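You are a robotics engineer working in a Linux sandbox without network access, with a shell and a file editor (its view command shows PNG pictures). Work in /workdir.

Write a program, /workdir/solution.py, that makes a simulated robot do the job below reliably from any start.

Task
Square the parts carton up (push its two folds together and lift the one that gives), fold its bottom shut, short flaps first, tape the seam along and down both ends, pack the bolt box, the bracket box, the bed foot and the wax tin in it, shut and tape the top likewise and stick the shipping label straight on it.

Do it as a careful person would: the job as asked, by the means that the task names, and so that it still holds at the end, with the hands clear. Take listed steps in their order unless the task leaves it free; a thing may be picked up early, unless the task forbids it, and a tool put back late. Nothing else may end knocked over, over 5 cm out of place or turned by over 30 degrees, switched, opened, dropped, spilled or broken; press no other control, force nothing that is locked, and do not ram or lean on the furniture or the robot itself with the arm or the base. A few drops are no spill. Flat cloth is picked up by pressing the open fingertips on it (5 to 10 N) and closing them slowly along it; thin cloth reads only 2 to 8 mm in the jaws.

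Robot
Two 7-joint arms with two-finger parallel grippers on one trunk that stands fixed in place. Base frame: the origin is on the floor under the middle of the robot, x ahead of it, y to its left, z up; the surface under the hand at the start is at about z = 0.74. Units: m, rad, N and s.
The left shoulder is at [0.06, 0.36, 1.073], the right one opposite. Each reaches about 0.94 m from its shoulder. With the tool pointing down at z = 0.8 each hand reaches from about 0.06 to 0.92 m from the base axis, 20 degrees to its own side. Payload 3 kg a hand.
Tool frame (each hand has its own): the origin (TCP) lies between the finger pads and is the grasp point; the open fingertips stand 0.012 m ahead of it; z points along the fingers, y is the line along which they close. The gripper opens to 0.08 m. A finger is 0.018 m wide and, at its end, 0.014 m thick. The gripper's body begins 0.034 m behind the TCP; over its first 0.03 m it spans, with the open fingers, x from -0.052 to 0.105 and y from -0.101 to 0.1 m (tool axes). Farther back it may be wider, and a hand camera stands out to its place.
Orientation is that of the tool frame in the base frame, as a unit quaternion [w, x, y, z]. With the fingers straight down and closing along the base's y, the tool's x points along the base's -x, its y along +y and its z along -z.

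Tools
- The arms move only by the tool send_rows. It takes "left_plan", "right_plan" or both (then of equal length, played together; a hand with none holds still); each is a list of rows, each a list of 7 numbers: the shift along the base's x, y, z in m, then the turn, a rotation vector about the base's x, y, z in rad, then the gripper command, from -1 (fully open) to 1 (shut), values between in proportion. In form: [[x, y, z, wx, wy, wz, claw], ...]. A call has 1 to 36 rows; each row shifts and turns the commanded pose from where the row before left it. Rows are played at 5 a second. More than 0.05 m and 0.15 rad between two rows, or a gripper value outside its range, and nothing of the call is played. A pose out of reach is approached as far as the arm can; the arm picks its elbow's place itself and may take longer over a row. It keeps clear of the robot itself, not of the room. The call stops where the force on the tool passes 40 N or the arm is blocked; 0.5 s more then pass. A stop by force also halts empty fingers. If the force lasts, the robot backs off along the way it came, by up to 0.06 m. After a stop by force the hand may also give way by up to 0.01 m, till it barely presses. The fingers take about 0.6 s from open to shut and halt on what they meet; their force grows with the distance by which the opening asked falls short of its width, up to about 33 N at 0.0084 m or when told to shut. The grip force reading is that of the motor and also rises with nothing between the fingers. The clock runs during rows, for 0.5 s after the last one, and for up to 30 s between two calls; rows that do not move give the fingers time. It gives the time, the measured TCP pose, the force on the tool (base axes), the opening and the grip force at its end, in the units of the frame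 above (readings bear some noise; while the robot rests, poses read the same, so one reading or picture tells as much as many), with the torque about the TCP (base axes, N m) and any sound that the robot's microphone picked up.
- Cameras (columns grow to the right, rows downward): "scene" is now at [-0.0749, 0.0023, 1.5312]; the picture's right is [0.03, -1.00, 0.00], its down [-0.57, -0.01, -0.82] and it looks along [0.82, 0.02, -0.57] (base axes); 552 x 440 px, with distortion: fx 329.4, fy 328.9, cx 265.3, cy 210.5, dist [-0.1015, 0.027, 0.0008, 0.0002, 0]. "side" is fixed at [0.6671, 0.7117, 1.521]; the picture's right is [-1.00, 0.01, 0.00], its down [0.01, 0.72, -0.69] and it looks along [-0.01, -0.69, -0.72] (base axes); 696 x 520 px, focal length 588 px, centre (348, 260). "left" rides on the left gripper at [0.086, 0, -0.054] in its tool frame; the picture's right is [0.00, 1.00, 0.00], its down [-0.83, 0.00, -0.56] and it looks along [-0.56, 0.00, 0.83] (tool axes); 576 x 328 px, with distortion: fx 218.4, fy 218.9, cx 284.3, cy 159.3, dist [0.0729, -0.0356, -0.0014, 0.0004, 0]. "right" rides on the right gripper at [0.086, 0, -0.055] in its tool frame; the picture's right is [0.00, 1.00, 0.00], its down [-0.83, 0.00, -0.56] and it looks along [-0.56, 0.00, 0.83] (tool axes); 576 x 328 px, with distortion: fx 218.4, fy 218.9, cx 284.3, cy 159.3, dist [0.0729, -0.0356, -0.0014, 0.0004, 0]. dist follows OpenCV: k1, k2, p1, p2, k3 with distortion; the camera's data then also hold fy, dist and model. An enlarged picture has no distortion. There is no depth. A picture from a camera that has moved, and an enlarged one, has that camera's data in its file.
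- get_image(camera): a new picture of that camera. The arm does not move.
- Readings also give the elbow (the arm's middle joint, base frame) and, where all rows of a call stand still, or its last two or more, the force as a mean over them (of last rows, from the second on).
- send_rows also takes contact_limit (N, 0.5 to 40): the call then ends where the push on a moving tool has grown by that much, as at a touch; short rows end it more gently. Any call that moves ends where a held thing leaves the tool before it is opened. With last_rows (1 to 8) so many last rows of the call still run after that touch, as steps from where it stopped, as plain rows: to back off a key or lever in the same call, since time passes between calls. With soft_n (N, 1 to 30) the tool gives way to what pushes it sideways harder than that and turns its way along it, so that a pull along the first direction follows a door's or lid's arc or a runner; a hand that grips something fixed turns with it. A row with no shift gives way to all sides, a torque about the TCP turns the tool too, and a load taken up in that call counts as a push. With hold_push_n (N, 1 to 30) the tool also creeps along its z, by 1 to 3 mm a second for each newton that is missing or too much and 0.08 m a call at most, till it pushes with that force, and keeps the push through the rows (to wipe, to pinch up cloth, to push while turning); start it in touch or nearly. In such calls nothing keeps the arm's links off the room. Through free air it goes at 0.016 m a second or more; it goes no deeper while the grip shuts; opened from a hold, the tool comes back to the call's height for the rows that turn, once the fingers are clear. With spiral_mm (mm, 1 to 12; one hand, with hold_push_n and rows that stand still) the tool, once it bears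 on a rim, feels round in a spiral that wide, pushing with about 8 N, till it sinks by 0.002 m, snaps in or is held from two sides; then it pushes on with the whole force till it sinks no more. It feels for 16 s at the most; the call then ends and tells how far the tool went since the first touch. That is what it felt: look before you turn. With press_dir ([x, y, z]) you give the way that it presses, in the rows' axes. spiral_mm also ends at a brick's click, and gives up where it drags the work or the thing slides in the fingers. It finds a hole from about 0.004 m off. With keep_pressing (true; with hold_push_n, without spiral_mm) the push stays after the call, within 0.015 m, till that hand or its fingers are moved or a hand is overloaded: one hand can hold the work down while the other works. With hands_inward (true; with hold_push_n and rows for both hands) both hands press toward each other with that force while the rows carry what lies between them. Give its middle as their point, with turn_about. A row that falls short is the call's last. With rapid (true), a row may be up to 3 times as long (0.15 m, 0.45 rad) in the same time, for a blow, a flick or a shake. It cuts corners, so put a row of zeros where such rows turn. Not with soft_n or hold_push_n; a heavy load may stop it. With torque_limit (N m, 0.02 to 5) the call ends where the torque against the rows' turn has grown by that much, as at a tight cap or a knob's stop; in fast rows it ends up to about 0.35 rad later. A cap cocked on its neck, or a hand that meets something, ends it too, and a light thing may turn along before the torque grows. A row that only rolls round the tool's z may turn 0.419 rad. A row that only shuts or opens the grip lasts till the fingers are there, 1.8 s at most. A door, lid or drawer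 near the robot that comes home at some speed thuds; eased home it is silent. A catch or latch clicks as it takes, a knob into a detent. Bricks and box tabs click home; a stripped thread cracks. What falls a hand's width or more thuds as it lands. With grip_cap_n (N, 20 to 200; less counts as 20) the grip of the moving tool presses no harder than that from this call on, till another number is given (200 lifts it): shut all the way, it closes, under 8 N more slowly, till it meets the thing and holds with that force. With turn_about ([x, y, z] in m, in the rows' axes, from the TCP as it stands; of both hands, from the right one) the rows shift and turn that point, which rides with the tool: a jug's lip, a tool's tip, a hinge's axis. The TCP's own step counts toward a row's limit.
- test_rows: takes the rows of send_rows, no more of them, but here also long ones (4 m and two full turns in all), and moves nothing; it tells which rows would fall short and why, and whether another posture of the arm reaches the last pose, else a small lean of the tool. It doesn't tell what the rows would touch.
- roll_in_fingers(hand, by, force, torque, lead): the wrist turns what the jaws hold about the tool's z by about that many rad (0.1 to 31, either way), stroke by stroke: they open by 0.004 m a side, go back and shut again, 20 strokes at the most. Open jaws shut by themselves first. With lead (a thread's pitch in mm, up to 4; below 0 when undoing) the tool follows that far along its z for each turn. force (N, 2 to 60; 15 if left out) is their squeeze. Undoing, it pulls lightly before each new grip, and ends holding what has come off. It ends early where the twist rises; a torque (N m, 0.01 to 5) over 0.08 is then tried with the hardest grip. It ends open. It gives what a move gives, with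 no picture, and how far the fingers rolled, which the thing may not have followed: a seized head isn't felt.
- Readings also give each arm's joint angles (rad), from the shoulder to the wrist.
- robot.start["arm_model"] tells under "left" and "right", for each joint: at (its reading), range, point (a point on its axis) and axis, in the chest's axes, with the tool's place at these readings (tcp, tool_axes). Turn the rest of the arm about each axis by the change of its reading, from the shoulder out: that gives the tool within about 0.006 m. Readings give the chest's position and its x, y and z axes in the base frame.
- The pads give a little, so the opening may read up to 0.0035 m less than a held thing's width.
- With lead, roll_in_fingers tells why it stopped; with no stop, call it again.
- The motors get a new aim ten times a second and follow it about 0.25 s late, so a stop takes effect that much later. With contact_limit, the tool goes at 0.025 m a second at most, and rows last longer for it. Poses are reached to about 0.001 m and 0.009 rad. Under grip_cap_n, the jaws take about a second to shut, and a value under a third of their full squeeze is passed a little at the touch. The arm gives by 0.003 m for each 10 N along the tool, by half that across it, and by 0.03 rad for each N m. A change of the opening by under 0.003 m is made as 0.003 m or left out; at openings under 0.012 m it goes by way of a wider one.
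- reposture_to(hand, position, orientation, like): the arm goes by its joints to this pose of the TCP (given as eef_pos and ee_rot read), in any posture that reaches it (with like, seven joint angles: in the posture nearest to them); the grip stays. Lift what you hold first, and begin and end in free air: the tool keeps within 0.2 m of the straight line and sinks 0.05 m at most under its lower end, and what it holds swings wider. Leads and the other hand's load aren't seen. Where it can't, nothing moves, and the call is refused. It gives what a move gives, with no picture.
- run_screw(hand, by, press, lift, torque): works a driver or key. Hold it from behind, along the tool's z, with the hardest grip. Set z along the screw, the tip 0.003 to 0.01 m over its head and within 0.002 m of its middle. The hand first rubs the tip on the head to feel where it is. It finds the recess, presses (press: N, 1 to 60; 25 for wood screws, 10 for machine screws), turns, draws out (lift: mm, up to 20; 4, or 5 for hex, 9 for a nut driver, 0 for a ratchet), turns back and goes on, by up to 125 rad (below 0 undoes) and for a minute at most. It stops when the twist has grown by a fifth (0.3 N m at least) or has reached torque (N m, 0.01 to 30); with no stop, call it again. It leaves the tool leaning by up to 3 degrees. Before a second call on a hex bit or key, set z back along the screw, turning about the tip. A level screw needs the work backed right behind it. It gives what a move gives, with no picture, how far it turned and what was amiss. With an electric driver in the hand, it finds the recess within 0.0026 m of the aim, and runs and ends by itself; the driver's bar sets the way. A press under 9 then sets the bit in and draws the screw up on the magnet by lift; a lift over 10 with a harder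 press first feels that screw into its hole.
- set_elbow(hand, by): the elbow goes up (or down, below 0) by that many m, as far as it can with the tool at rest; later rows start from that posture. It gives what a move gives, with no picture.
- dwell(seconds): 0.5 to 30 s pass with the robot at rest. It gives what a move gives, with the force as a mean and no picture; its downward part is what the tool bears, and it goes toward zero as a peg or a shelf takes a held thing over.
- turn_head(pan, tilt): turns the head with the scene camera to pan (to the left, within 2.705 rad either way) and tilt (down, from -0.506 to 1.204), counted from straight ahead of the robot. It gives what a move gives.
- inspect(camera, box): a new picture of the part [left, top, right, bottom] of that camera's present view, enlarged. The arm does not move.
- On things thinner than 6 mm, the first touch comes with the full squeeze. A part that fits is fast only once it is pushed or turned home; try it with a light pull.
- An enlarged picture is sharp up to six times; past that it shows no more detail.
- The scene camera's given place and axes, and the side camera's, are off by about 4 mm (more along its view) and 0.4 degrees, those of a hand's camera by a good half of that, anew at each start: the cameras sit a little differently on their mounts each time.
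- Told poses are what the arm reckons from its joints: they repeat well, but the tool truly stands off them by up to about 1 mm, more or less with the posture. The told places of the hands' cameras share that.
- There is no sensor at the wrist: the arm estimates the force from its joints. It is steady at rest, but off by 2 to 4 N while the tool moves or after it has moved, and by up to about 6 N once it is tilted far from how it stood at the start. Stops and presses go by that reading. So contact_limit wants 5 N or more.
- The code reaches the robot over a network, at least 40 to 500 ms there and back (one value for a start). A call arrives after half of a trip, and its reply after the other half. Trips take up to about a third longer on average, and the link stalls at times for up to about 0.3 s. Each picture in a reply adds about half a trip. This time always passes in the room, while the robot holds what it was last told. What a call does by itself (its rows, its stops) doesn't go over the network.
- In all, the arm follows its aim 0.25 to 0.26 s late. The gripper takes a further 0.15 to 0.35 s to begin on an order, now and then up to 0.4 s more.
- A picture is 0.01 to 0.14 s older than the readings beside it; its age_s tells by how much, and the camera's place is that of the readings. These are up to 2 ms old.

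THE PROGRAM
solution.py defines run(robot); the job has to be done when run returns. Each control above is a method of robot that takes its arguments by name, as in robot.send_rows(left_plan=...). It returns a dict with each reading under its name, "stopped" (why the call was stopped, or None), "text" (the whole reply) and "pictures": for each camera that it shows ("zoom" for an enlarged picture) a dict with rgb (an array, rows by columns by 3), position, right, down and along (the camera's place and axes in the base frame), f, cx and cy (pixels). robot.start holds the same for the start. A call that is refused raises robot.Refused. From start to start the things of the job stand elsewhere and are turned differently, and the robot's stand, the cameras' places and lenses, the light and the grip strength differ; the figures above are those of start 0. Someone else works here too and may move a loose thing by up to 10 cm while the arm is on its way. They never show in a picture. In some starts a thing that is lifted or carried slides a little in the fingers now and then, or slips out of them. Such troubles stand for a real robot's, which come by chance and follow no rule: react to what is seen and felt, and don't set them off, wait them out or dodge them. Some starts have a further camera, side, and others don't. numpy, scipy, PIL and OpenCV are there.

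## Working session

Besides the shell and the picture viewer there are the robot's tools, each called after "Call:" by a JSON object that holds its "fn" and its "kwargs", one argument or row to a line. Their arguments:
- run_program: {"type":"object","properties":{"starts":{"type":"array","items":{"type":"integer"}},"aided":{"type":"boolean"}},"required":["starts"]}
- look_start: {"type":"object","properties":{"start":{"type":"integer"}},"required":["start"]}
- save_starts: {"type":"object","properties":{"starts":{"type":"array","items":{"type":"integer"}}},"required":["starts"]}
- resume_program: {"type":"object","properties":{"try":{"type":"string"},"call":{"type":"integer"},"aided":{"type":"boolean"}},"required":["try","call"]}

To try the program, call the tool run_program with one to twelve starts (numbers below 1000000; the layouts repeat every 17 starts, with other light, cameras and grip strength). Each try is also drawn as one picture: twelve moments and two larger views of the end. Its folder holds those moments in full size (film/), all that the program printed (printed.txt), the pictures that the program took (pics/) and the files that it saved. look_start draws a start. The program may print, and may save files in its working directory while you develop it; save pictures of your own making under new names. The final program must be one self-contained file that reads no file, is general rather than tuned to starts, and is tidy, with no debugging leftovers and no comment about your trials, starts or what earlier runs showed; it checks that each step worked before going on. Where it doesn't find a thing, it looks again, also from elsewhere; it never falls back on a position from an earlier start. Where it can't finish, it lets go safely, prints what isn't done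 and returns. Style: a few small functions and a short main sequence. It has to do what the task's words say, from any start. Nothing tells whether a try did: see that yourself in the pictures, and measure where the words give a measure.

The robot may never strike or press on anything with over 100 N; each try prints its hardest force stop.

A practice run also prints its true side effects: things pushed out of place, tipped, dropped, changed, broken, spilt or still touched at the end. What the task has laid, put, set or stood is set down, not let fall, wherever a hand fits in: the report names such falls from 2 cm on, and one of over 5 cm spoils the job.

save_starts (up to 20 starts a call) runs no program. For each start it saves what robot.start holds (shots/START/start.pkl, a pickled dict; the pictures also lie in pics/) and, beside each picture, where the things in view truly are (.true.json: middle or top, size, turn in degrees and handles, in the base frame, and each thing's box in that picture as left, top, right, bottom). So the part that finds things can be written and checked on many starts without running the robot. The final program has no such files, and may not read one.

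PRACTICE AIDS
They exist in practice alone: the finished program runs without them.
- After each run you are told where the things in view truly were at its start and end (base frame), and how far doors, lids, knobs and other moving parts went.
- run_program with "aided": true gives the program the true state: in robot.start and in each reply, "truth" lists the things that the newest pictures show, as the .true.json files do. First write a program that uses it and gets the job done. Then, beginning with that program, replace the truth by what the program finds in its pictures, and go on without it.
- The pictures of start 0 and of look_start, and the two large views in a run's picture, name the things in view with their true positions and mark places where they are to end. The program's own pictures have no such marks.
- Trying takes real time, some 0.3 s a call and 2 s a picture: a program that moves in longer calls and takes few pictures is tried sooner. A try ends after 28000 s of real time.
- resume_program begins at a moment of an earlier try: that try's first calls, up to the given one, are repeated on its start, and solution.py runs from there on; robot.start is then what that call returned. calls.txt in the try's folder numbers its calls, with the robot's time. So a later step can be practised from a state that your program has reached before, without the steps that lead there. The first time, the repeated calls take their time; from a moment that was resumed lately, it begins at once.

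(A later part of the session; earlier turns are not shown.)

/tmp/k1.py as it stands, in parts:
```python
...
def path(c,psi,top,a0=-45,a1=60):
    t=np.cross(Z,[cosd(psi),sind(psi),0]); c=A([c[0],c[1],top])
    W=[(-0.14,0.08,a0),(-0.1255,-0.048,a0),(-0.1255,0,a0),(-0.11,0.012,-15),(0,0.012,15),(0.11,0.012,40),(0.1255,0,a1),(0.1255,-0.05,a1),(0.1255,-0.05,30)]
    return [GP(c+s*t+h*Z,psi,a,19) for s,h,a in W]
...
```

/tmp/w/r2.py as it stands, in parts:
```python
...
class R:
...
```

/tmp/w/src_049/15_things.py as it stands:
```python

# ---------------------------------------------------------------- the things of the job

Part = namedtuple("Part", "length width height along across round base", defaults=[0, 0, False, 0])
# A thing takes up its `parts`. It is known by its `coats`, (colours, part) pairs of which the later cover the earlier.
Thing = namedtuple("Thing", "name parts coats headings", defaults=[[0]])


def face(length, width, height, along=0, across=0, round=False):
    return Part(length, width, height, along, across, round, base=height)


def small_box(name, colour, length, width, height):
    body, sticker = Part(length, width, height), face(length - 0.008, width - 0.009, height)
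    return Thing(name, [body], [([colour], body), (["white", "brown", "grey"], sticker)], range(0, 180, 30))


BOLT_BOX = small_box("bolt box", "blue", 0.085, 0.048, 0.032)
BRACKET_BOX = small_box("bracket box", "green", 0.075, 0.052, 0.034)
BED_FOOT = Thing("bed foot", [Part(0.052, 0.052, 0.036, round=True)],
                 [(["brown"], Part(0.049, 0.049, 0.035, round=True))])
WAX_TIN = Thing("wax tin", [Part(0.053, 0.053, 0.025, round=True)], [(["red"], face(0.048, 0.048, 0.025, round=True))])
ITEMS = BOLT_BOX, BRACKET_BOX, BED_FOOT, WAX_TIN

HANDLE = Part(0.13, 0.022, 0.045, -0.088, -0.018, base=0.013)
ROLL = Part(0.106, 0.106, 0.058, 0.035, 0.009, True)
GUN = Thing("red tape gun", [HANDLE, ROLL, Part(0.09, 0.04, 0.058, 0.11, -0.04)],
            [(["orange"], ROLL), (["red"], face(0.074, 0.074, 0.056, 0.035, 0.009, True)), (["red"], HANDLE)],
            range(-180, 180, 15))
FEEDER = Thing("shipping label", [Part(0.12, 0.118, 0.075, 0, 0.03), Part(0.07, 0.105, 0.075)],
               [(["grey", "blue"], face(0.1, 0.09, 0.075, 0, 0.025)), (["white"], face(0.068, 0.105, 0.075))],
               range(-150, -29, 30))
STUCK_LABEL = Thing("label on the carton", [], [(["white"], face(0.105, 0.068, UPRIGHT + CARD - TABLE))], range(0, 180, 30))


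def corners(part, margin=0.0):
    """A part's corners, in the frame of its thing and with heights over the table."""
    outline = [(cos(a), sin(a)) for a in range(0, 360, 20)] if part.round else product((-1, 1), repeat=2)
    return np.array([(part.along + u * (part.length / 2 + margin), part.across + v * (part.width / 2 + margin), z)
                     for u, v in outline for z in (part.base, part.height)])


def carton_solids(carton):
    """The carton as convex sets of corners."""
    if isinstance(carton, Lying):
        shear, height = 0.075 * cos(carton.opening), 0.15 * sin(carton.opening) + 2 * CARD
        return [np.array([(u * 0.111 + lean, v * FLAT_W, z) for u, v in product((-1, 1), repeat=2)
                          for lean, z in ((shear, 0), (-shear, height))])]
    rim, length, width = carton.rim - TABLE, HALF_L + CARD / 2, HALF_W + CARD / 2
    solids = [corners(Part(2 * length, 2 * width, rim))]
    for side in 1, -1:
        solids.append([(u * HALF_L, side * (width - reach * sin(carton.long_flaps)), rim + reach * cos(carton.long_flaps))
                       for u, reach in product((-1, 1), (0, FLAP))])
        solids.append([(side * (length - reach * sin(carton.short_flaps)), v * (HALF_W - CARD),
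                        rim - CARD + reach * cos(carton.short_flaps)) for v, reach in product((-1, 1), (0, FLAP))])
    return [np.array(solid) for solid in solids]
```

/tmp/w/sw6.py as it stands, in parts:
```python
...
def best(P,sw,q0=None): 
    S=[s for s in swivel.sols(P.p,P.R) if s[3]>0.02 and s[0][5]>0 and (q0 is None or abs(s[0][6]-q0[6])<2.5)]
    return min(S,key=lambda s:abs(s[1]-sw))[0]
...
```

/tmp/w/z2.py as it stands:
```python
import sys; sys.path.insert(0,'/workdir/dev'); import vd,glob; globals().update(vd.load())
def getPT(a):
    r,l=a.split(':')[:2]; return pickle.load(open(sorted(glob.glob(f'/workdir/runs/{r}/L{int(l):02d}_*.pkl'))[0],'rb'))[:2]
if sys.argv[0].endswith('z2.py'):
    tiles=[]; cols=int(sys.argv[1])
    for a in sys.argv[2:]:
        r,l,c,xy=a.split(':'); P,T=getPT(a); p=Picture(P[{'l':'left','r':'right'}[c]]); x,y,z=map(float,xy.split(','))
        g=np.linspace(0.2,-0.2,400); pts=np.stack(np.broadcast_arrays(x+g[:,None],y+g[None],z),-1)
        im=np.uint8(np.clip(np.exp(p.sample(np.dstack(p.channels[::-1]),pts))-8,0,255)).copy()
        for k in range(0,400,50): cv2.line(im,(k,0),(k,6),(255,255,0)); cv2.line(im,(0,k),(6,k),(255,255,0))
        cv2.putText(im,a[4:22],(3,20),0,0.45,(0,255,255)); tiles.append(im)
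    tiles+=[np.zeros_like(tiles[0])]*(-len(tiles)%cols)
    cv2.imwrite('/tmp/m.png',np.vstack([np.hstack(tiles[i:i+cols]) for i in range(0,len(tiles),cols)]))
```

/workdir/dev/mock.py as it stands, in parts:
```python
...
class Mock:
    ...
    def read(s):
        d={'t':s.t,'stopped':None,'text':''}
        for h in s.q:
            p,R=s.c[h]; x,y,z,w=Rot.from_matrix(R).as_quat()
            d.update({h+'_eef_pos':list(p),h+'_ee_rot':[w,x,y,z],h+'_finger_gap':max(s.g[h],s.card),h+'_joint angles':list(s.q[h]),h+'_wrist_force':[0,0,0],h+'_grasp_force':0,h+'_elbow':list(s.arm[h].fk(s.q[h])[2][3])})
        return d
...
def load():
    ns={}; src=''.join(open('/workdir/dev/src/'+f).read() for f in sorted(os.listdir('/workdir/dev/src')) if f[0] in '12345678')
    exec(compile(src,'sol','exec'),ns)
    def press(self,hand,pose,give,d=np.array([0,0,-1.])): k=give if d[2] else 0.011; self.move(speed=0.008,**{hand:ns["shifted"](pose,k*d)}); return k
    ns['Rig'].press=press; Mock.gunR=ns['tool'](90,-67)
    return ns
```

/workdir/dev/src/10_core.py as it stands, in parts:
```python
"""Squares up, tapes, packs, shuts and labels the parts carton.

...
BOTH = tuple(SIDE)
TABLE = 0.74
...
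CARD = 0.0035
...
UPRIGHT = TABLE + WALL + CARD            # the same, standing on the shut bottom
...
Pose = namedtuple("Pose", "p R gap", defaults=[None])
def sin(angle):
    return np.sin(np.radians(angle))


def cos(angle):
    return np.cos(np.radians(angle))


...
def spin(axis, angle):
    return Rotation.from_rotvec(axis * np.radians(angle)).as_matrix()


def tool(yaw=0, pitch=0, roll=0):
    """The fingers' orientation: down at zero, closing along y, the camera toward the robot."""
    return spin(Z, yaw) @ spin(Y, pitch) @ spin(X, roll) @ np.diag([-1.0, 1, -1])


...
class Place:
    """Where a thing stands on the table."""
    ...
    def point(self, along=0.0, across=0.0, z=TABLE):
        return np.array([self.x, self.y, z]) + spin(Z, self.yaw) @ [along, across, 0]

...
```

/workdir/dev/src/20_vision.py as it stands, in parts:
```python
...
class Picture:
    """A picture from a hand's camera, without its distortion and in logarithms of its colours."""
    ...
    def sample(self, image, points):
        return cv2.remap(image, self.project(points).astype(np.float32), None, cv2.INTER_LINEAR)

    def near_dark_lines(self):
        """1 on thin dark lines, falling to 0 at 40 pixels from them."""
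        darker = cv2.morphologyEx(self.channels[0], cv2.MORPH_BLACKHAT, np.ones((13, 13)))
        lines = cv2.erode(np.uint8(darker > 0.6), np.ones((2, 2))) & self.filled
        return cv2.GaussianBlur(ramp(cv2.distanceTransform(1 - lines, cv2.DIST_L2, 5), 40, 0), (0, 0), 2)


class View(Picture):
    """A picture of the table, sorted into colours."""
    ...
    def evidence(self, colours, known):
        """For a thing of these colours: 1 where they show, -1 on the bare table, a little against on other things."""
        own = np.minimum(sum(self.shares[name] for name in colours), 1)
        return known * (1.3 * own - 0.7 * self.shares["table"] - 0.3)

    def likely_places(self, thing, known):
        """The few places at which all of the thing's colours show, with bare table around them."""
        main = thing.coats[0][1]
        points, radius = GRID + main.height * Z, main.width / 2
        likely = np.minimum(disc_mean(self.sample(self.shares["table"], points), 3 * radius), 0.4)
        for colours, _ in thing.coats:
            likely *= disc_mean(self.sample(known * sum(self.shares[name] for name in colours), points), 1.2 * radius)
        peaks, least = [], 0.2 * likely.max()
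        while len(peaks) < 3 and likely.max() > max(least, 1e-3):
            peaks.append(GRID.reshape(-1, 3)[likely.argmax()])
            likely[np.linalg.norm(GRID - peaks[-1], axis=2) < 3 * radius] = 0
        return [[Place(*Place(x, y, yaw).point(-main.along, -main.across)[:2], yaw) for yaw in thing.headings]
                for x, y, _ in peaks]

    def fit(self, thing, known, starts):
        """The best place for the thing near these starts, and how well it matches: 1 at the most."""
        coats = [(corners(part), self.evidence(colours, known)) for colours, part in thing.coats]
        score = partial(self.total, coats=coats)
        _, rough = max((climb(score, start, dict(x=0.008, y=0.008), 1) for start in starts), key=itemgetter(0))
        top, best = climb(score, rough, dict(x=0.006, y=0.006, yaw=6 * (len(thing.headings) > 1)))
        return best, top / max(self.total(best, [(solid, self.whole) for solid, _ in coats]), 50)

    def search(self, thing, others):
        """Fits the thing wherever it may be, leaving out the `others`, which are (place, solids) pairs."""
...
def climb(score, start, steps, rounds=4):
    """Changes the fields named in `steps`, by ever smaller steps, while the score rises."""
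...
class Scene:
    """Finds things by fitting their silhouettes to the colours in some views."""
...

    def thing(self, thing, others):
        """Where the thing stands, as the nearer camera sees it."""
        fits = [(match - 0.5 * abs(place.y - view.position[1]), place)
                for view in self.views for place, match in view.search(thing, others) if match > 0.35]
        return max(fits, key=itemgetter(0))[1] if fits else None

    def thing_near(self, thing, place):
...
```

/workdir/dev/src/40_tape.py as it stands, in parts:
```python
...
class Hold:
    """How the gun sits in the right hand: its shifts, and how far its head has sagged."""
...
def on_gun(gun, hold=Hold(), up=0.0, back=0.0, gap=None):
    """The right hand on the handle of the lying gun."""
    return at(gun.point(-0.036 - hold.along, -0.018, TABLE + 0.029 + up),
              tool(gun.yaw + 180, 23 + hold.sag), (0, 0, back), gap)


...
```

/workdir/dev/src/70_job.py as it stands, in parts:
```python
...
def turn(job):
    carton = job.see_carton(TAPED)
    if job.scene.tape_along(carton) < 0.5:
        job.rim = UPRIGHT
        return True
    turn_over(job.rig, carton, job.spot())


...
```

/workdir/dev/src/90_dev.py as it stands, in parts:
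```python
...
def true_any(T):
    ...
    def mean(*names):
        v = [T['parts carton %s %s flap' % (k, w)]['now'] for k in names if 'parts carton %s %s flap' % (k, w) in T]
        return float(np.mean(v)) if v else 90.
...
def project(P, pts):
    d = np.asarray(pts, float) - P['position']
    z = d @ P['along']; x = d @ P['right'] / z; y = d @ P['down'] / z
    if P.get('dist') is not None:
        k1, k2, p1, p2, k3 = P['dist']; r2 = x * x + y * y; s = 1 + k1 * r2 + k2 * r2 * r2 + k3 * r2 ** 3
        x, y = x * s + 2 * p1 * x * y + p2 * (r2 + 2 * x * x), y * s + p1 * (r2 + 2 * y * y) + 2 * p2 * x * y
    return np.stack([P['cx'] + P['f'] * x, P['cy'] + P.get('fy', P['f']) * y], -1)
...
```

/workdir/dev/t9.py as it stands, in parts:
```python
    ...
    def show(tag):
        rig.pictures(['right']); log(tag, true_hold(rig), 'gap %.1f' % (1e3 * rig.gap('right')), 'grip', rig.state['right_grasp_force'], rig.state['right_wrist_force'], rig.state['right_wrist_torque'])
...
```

View /tmp/m.png

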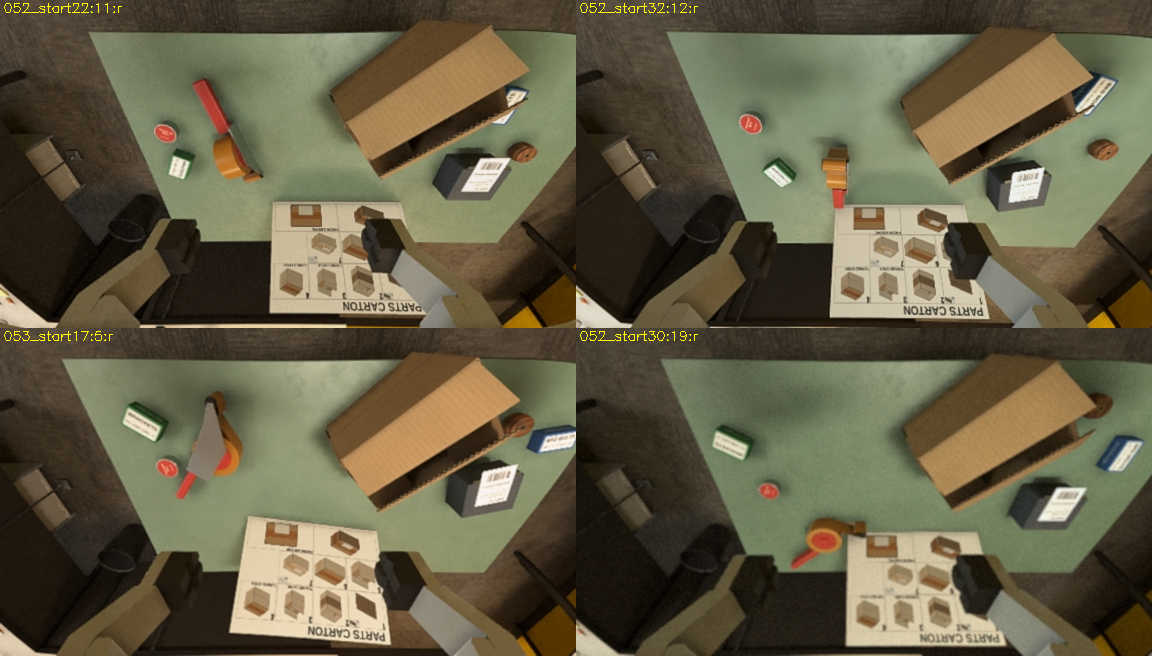

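```bash
cd /tmp/w; cat r2.py; grep -l "STOP carry" /workdir/runs/*/log.txt; cat > r3.py <<'E'
import sys; sys.argv=['x']; sys.path.insert(0,'/tmp/w')
from z2 import *
def fit(f,start,**steps):
    P,T,H,_=pickle.load(open(f,'rb')); picture=Picture(P['right']); hand=Pose(*H['right'][:2])
    lines, angles = picture.near_dark_lines(), np.arange(95, 266, 5)
    ring = np.c_[ROLL.along + 0.0375 * cos(angles), ROLL.across + 0.0375 * sin(angles), TABLE + 0.056 + 0 * angles]
    def pts(hold):
        grasp = on_gun(Place(0, 0), hold)
        return hand.p + (ring + [0, hold.across, hold.up] - grasp.p) @ grasp.R @ hand.R.T
    m,h=climb(lambda h:picture.sample(lines,pts(h)[None]).mean(),start,steps,6)
    im=np.uint8(np.clip(np.exp(np.dstack(picture.channels[::-1]))-8,0,255)).copy()
    for u in picture.project(pts(h)): cv2.circle(im,tuple(map(int,u)),1,(255,255,0),-1)
    x=T.get(GUN.name); tr=''
    if x:
        fr = hand.R @ tool(90, -67).T; c, hh = [1e3 * fr.T @ (np.array(v) - hand.p) for v in (x['centre'], x['handles'][0])]; tr=(c.round(1),hh.round(1))
    print('%.3f al%.1f ac%.1f up%.1f sag%.1f'%(m,1e3*h.along,1e3*h.across,1e3*h.up,h.sag),tr); return h,im
D='/workdir/runs/052_start32/'
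h,a=fit(D+'L10_tape.pkl',Hold(),along=.003,across=.003,up=.003)
_,b=fit(D+'L11_tape.pkl',h,along=.003,sag=2)
_,c=fit(D+'L11_tape.pkl',h,along=.003,sag=2,up=.002)
_,d=fit(D+'L11_tape.pkl',h,along=.003,sag=2,up=.002,across=.002)
cv2.imwrite('/tmp/m.png',np.vstack([np.hstack([a,b]),np.hstack([c,d])]))
E
python3 r3.py
```

```text
import sys; sys.path.insert(0,'/workdir/dev'); import vd,glob; G=vd.load(); globals().update(G)
class R:
    def __init__(s,P,H): s.P=P; s.H=H
    def pictures(s,c): return [s.P['right']]
    def pose(s,h): return Pose(*s.H['right'][:2])
c0=G['climb']; M=[]
def cl(*a):
    r=c0(*a); M.append(r[0]); return r
G['climb']=cl
for f in sorted(glob.glob('/workdir/runs/049*/L*tape.pkl')):
    d=pickle.load(open(f,'rb')); P,T,H=d[:3]; x=T.get('red tape gun')
    if not x or x['centre'][2]<0.9: continue
    r=R(P,H); h=_see_hold(r,Hold(),along=0.003,across=0.003,up=0.003); o='%s al%.1f ac%.1f up%.1f m%.3f |'%(f[14:-4],1e3*h.along,1e3*h.across,1e3*h.up,M[-1])
    for da,ds in (0.008,0),(-0.008,0),(0,8),(0,-6),(0.01,6),(-0.01,6):
        try: g=_see_hold(r,replace(h,along=h.along+da,sag=ds),along=0.003,sag=2); o+=' %.1f,%.1f'%(1e3*(g.along-h.along),g.sag)
        except Snag: o+=' X%.2f'%M[-1]
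    print(o)
/workdir/runs/047_start1/log.txt
/workdir/runs/047_start10/log.txt
/workdir/runs/052_start31/log.txt
0.988 al-0.2 ac-0.1 up-2.8 sag0.0 (array([ 17.3,   0. , -33.6]), array([ 0.1, -0. , 59.8]))
0.923 al-0.5 ac-0.1 up-2.8 sag4.2 (array([ 16.9,   2.8, -33.4]), array([-0.1, -4. , 59.4]))
0.923 al-0.4 ac-0.1 up-2.7 sag4.2 (array([ 16.9,   2.8, -33.4]), array([-0.1, -4. , 59.4]))
0.924 al-0.7 ac0.3 up-3.0 sag4.4 (array([ 16.9,   2.8, -33.4]), array([-0.1, -4. , 59.4]))
```

View /tmp/m.png

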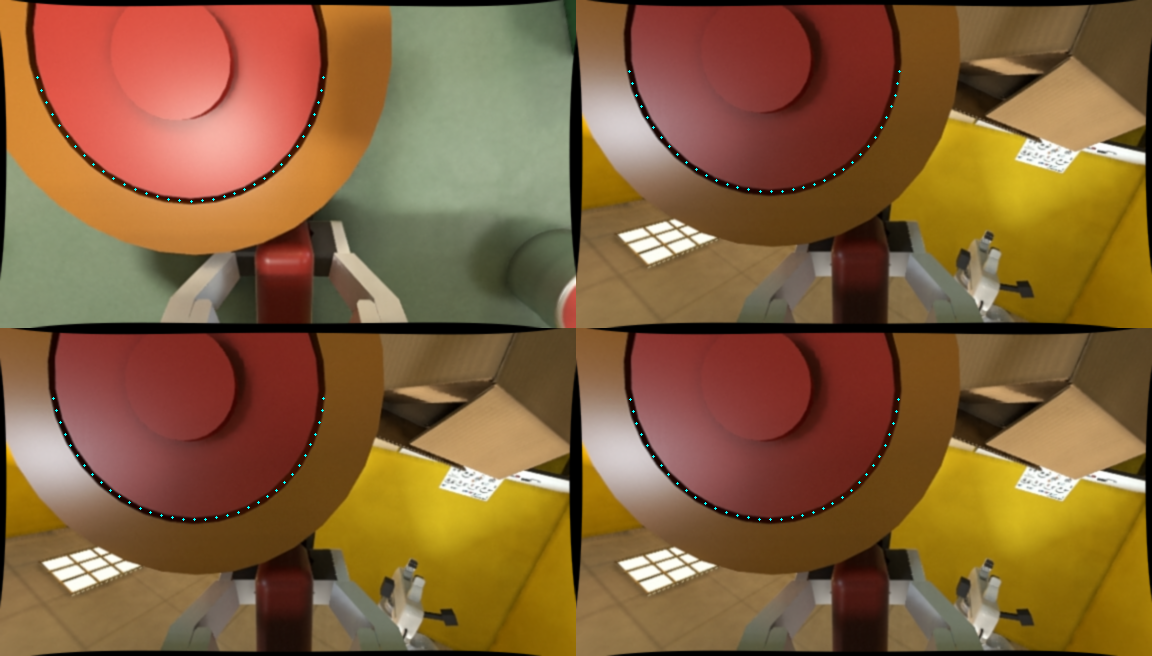

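```bash
cd /tmp/w; cat > g1.py <<'E'
import sys; sys.argv=['x']; sys.path.insert(0,'/tmp/w')
from z2 import *
tiles=[]
for a in ['053_start17:5','052_start22:11','052_start22:12','052_start22:14','052_start32:12','052_start32:13','052_start32:15','052_start30:20']:
    P,T=getPT(a); x=T.get(GUN.name); print(a,x and (x['centre'],x['yaw'],x['tilt'],x.get('handles')))
    p=Picture(P['right']); c=np.array(x['centre']) if x else {'053':np.array([0.72,-0.28,.77])}.get(a[:3],np.array([0.75,-0.28,0.78]) if '22' in a else np.array([0.9,-.24,.78]) if '32' in a else np.array([1.0,-.25,.77]))
    u,v=p.project(c); M=np.float32([[3,0,190-3*u],[0,3,190-3*v]])
    im=np.uint8(np.clip(np.exp(np.dstack(p.channels[::-1]))-8,0,255)); tiles.append(cv2.warpAffine(im,M,(380,380),flags=cv2.INTER_CUBIC))
cv2.imwrite('/tmp/m.png',np.vstack([np.hstack(tiles[:4]),np.hstack(tiles[4:])]))
E
python3 g1.py
```

```text
053_start17:5 None
052_start22:11 None
052_start22:12 ([0.771, -0.322, 0.786], 20.0, 90, [[0.686, -0.353, 0.758]])
052_start22:14 None
052_start32:12 None
052_start32:13 ([0.879, -0.243, 0.789], 176.0, 90, [[0.972, -0.249, 0.772]])
052_start32:15 None
052_start30:20 None
```

View /tmp/m.png

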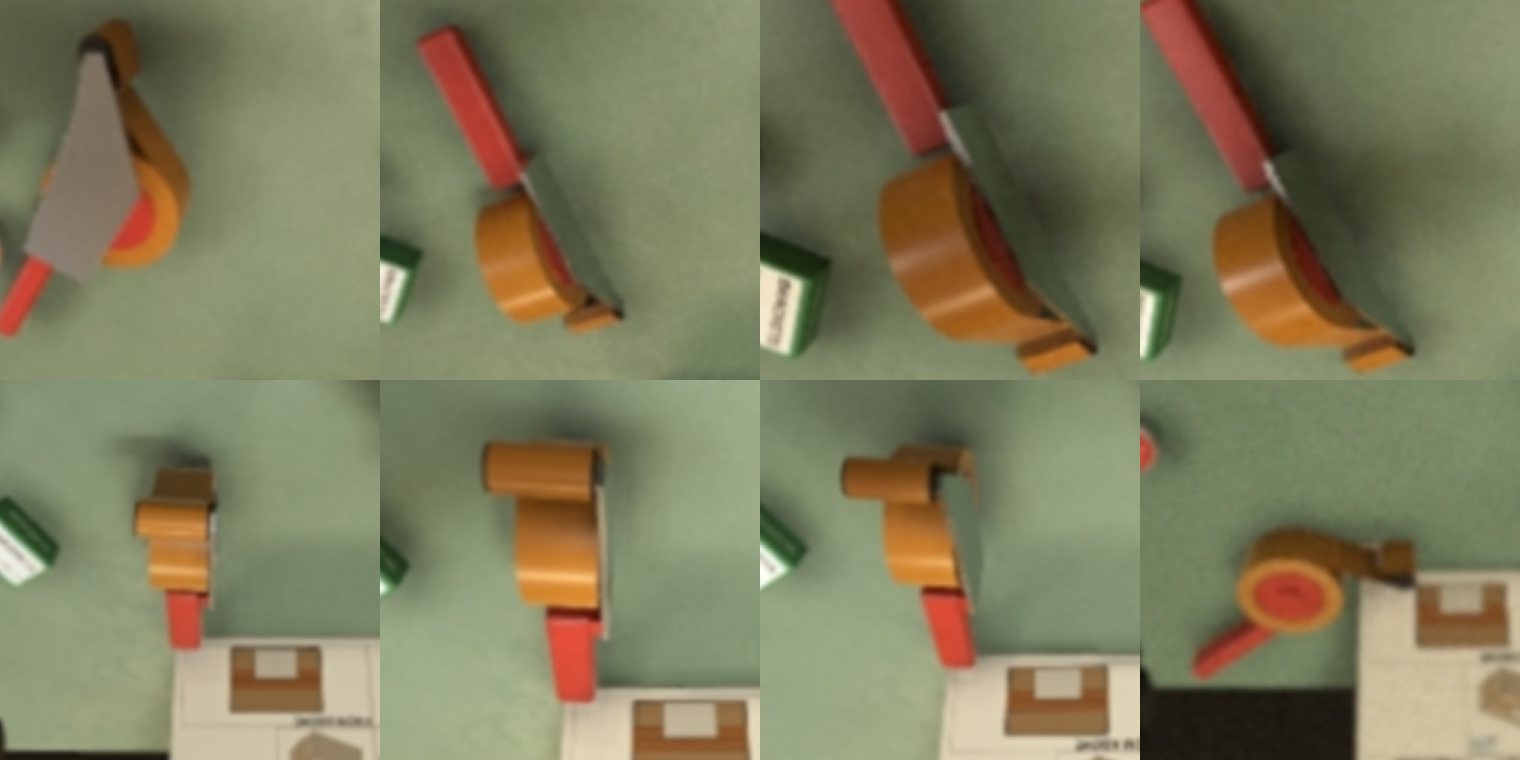

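```bash
cd /tmp/w; cat > g2.py <<'E'
import sys; sys.argv=['x']; sys.path.insert(0,'/tmp/w')
from z2 import *
P,T=getPT('053_start17:5'); v=View(P['right'])
F=spin(X,180); up=np.array([0,0,0.058])
co=[(corners(p)@F.T+up,v.evidence(c,v.known)) for c,p in [(['orange','red','grey'],ROLL),(['red'],Part(0.09,0.022,0.045,-0.108,-0.018,base=0.013)),(['orange','grey'],Part(.024,.024,.058,.142,-.0505,True))]]
top,pl=max((climb(partial(v.total,coats=co),Place(0.72,-0.28,y),dict(x=.01,y=.01,yaw=8),5) for y in range(120,240,20)),key=itemgetter(0)); print(pl)
g=np.linspace(-0.18,0.18,900); h=np.linspace(0.09,-0.09,450)
L=np.stack(np.broadcast_arrays(g[None],h[:,None],0.0),-1)
im=np.uint8(np.clip(np.exp(v.sample(np.dstack(v.channels[::-1]),pl.point()+(L@F.T+up)@spin(Z,pl.yaw).T))-8,0,255)).copy()
for k in range(0,900,50): cv2.line(im,(k,0),(k,450),(255,255,0) if k==450 else (90,90,90))
for k in range(25,450,50): cv2.line(im,(0,k),(900,k),(255,255,0) if k==225 else (90,90,90))
cv2.imwrite('/tmp/m.png',im)
pt=pl.point()+(np.array([[0.02,-0.02,0]])@F.T+up)@spin(Z,pl.yaw).T; print(v.sample(v.colour,pt[None]),{k:v.sample(s,pt[None]).round(2) for k,s in v.shares.items()})
E
python3 g2.py
```

```text
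Place(x=np.float64(0.7456249999999999), y=np.float64(-0.36437500000000006), yaw=np.float64(145.0))
[[[ 0.152  0.129 -0.19 ]]] {'red': array([[0.]], dtype=float32), 'orange': array([[0.]], dtype=float32), 'white': array([[0.]], dtype=float32), 'blue': array([[0.]], dtype=float32), 'green': array([[0.]], dtype=float32), 'grey': array([[0.45]], dtype=float32), 'table': array([[0.23]], dtype=float32), 'brown': array([[0.32]], dtype=float32)}
```

View /tmp/m.png

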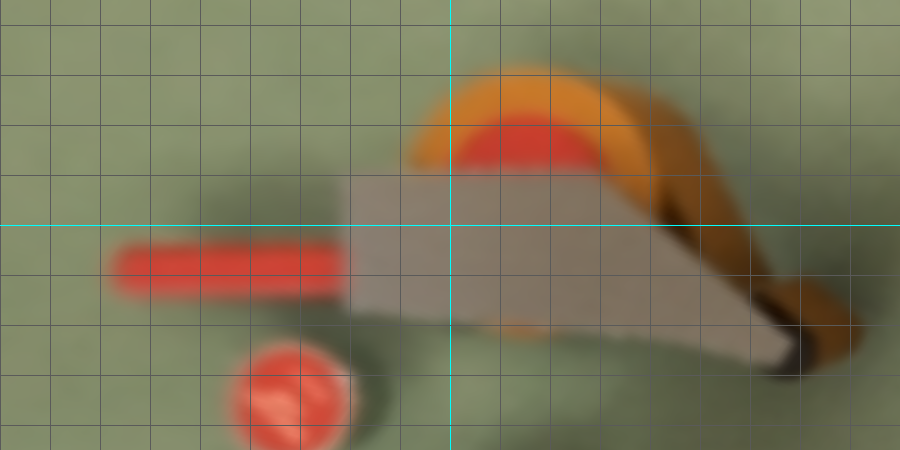

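```bash
cd /workdir/dev; rm -rf /tmp/w/src_054; cp -r src /tmp/w/src_054; python3 - <<'E'
import re
def sub(f,a,b,n=1):
    s=open('src/'+f).read(); assert s.count(a)>=1,(f,a); open('src/'+f,'w').write(s.replace(a,b) if n==0 else s.replace(a,b,n))
s=open('src/15_things.py').read()
tail=s[s.index('def carton_solids'):]
open('src/15_things.py','w').write('''

# ---------------------------------------------------------------- the things of the job

Part = namedtuple("Part", "length width height along across round base", defaults=[0, 0, False, 0])
# A thing takes up its `parts`. It is known by its `coats`, (colours, corners) pairs of which the later cover the earlier.
Thing = namedtuple("Thing", "name parts coats headings", defaults=[[0]])


def corners(part, margin=0.0):
    """A part's corners, in the frame of its thing and with heights over the table."""
    outline = [(cos(a), sin(a)) for a in range(0, 360, 20)] if part.round else product((-1, 1), repeat=2)
    return np.array([(part.along + u * (part.length / 2 + margin), part.across + v * (part.width / 2 + margin), z)
                     for u, v in outline for z in (part.base, part.height)])


def box_around(points):
    low, high = points.min(axis=0), points.max(axis=0)
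    return Part(*(high - low)[:2], high[2], *(low + high)[:2] / 2, base=low[2])


def face(length, width, height, along=0, across=0, round=False):
    return corners(Part(length, width, height, along, across, round, base=height))


def small_box(name, colour, length, width, height):
    body, sticker = Part(length, width, height), face(length - 0.008, width - 0.009, height)
    return Thing(name, [body], [([colour], corners(body)), (["white", "brown", "grey"], sticker)], range(0, 180, 30))


BOLT_BOX = small_box("bolt box", "blue", 0.085, 0.048, 0.032)
BRACKET_BOX = small_box("bracket box", "green", 0.075, 0.052, 0.034)
BED_FOOT = Thing("bed foot", [Part(0.052, 0.052, 0.036, round=True)],
                 [(["brown"], corners(Part(0.049, 0.049, 0.035, round=True)))])
WAX_TIN = Thing("wax tin", [Part(0.053, 0.053, 0.025, round=True)], [(["red"], face(0.048, 0.048, 0.025, round=True))])
ITEMS = BOLT_BOX, BRACKET_BOX, BED_FOOT, WAX_TIN

FEEDER = Thing("shipping label", [Part(0.12, 0.118, 0.075, 0, 0.03), Part(0.07, 0.105, 0.075)],
               [(["grey", "blue"], face(0.1, 0.09, 0.075, 0, 0.025)), (["white"], face(0.068, 0.105, 0.075))],
               range(-150, -29, 30))
STUCK_LABEL = Thing("label on the carton", [], [(["white"], face(0.105, 0.068, UPRIGHT + CARD - TABLE))], range(0, 180, 30))

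ROLL = Part(0.106, 0.106, 0.056, 0.035, 0.009, True, base=0.008)
HANDLE = Part(0.13, 0.022, 0.045, -0.088, -0.018, base=0.013)
HEAD = Part(0.026, 0.026, 0.056, 0.142, -0.0505, True, base=0.008)
GUN_COATS = {"roll": (["orange"], corners(ROLL)),
             "hub": (["red"], face(0.074, 0.074, 0.056, ROLL.along, ROLL.across, True)),
             "core": (["red"], face(0.074, 0.074, 0.008, ROLL.along, ROLL.across, True)),
             "head": (["orange"], np.vstack([corners(HEAD), corners(Part(0, 0, 0.056, 0.076, 0.04, base=0.008))])),
             "handle": (["red"], corners(HANDLE)),
             "plate": (["grey", "white", "table"],
                       np.array([(-0.039, 0.022, 0), (0.062, 0.022, 0), (0.14, -0.052, 0), (-0.039, -0.035, 0)]))}


def tape_gun(turn, *showing):
    """The gun as it lies after this turn, known by the coats that then show."""
    lowest = min((solid @ turn[2]).min() for _, solid in GUN_COATS.values())
    coats = {name: (colours, solid @ turn.T - lowest * Z) for name, (colours, solid) in GUN_COATS.items()}
    return Thing("red tape gun", [box_around(coats[name][1]) for name in ("roll", "head", "handle")],
                 [coats[name] for name in showing], range(-180, 180, 15))


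GUN = tape_gun(np.eye(3), "roll", "hub", "handle")
GUN_ON_BACK = tape_gun(spin(X, 180), "roll", "core", "head", "handle", "plate")
GUN_ON_ROLLER = tape_gun(spin(Y, -6.5) @ spin(X, 90), "roll", "head", "handle")
GUN_ON_TREAD = tape_gun(spin(Y, -21) @ spin(X, -90), "roll", "head", "handle")


'''+tail)
f='20_vision.py'
sub(f,'darker > 0.6','darker > 0.5')
sub(f,'''        main = thing.coats[0][1]
''','''        main = box_around(thing.coats[0][1])
''')
sub(f,'for colours, _ in thing.coats:\n            likely','for colours, _ in thing.coats[:2]:\n            likely')
sub(f,'[(corners(part), self.evidence(colours, known)) for colours, part in thing.coats]','[(solid, self.evidence(colours, known)) for colours, solid in thing.coats]')
sub(f,'''    def thing(self, thing, others):
        """Where the thing stands, as the nearer camera sees it."""
        fits = [(match - 0.5 * abs(place.y - view.position[1]), place)
                for view in self.views for place, match in view.search(thing, others) if match > 0.35]
        return max(fits, key=itemgetter(0))[1] if fits else None
''','''    def thing(self, ways, others):
        """In which of these ways a thing lies, and where, as the nearer camera sees it."""
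        fits = [(match - 0.5 * abs(place.y - view.position[1]), thing, place) for thing in ways
                for view in self.views for place, match in view.search(thing, others) if match > 0.35]
        return max(fits, key=itemgetter(0))[1:] if fits else None
''')
E
cd /tmp/w; cat > g3.py <<'E'
import sys; A=sys.argv[1:]; sys.argv=['x']; sys.path.insert(0,'/tmp/w')
from z2 import *
import time
W=dict(up=GUN,back=GUN_ON_BACK,rol=GUN_ON_ROLLER,tread=GUN_ON_TREAD); tiles=[]
for a in A:
    P,T=getPT(a); x=T.get(GUN.name); t=time.time()
    sc=Scene([P[h] for h in BOTH if h in P]); c=true_any(T) if 'parts carton' in T else None; others=[(c,carton_solids(c))] if c else []
    o='%-16s'%a; best=(-9,)
    for k,th in W.items():
        fits=[(m-0.5*abs(p.y-v.position[1]),m,p,i,th,k) for i,v in enumerate(sc.views) for p,m in v.search(th,others)]
        if fits: b=max(fits,key=itemgetter(0)); o+=' %s %.2f%s'%(k,b[1],'lr'[b[3]]); best=max(best,b,key=itemgetter(0))
    p=best[2]; print(o,'=>',best[5],'%.3f,%.3f,%.0f'%(p.x,p.y,p.yaw),x and (x['centre'],x['yaw'],x['tilt']),'%.0fs'%(time.time()-t))
    v=sc.views[best[3]]; u,w=v.project(p.point(z=0.77)); M=np.float32([[2,0,125-2*u],[0,2,125-2*w]])
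    im=cv2.warpAffine(np.uint8(np.clip(np.exp(np.dstack(v.channels[::-1]))-8,0,255)),M,(250,250))
    for _,s in best[4].coats: cv2.polylines(im,[cv2.convexHull(np.int32((v.project(p.point()+s@spin(Z,p.yaw).T)-[u,w])*2+125))],True,(255,255,0))
    cv2.putText(im,a[4:]+' '+best[5],(3,12),0,0.4,(0,255,255)); tiles.append(im)
tiles+=[np.zeros_like(tiles[0])]*(-len(tiles)%6)
cv2.imwrite('/tmp/m.png',np.vstack([np.hstack(tiles[i:i+6]) for i in range(0,len(tiles),6)]))
E
python3 g3.py 053_start17:5 052_start22:{8,11,12,13,14,15} 052_start32:{8,12,13,14,15,16} 052_start30:{15,19} 052_start19:8 052_start25:8 052_start28:8
```

```text
053_start17:5    up 0.04r back 0.44r rol 0.21l tread -0.02r => back 0.751,-0.371,145 None 1s
052_start22:8    up 0.66r back 0.01r rol 0.14r tread -0.00r => up 0.764,-0.273,9 None 1s
052_start22:11   up 0.14r back 0.11r rol 0.40r tread 0.11r => rol 0.761,-0.297,18 None 1s
052_start22:12   up 0.15r back 0.12r rol 0.38r tread 0.14r => rol 0.760,-0.296,20 ([0.771, -0.322, 0.786], 20.0, 90) 1s
052_start22:13   up 0.15r back 0.17r rol 0.70r tread 0.31r => rol 0.759,-0.295,20 ([0.771, -0.322, 0.786], 20.0, 90) 1s
052_start22:14   up 0.15r back 0.10r rol 0.34r tread 0.09r => rol 0.763,-0.295,20 None 2s
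052_start22:15   up 0.13r back 0.11r rol 0.45r tread 0.13r => rol 0.764,-0.302,15 None 1s
052_start32:8    up 0.67r back 0.01r rol 0.13r tread -0.00r => up 0.766,-0.271,9 None 1s
052_start32:12   up -0.16r back 0.08r rol 0.04r tread 0.32r => tread 0.896,-0.213,-183 None 1s
052_start32:13   up -0.14r back 0.23r rol 0.23r tread 0.59r => tread 0.885,-0.214,-184 ([0.879, -0.243, 0.789], 176.0, 90) 1s
052_start32:14   up 0.02r back -0.01r rol 0.02r tread 0.29r => tread 0.888,-0.213,-183 None 1s
052_start32:15   up 0.00l back 0.24r rol 0.05r tread 0.38r => tread 0.884,-0.213,-185 None 2s
052_start32:16   up -0.08r back 0.04r rol 0.20r tread 0.49r => tread 0.888,-0.214,-184 None 1s
052_start30:15   up 0.73r back 0.06r rol 0.23r tread 0.09r => up 0.764,-0.286,14 None 1s
052_start30:19   up 0.51r back 0.11r rol -0.01r tread 0.22r => up 1.046,-0.309,132 None 2s
052_start19:8    up 0.71r back 0.03r rol 0.20r tread 0.07r => up 0.769,-0.220,10 None 1s
052_start25:8    up 0.68r back 0.03r rol 0.09r tread -0.00r => up 0.768,-0.226,9 None 1s
052_start28:8    up 0.74r back 0.10r rol 0.21r tread 0.21r => up 0.771,-0.366,9 None 1s
```

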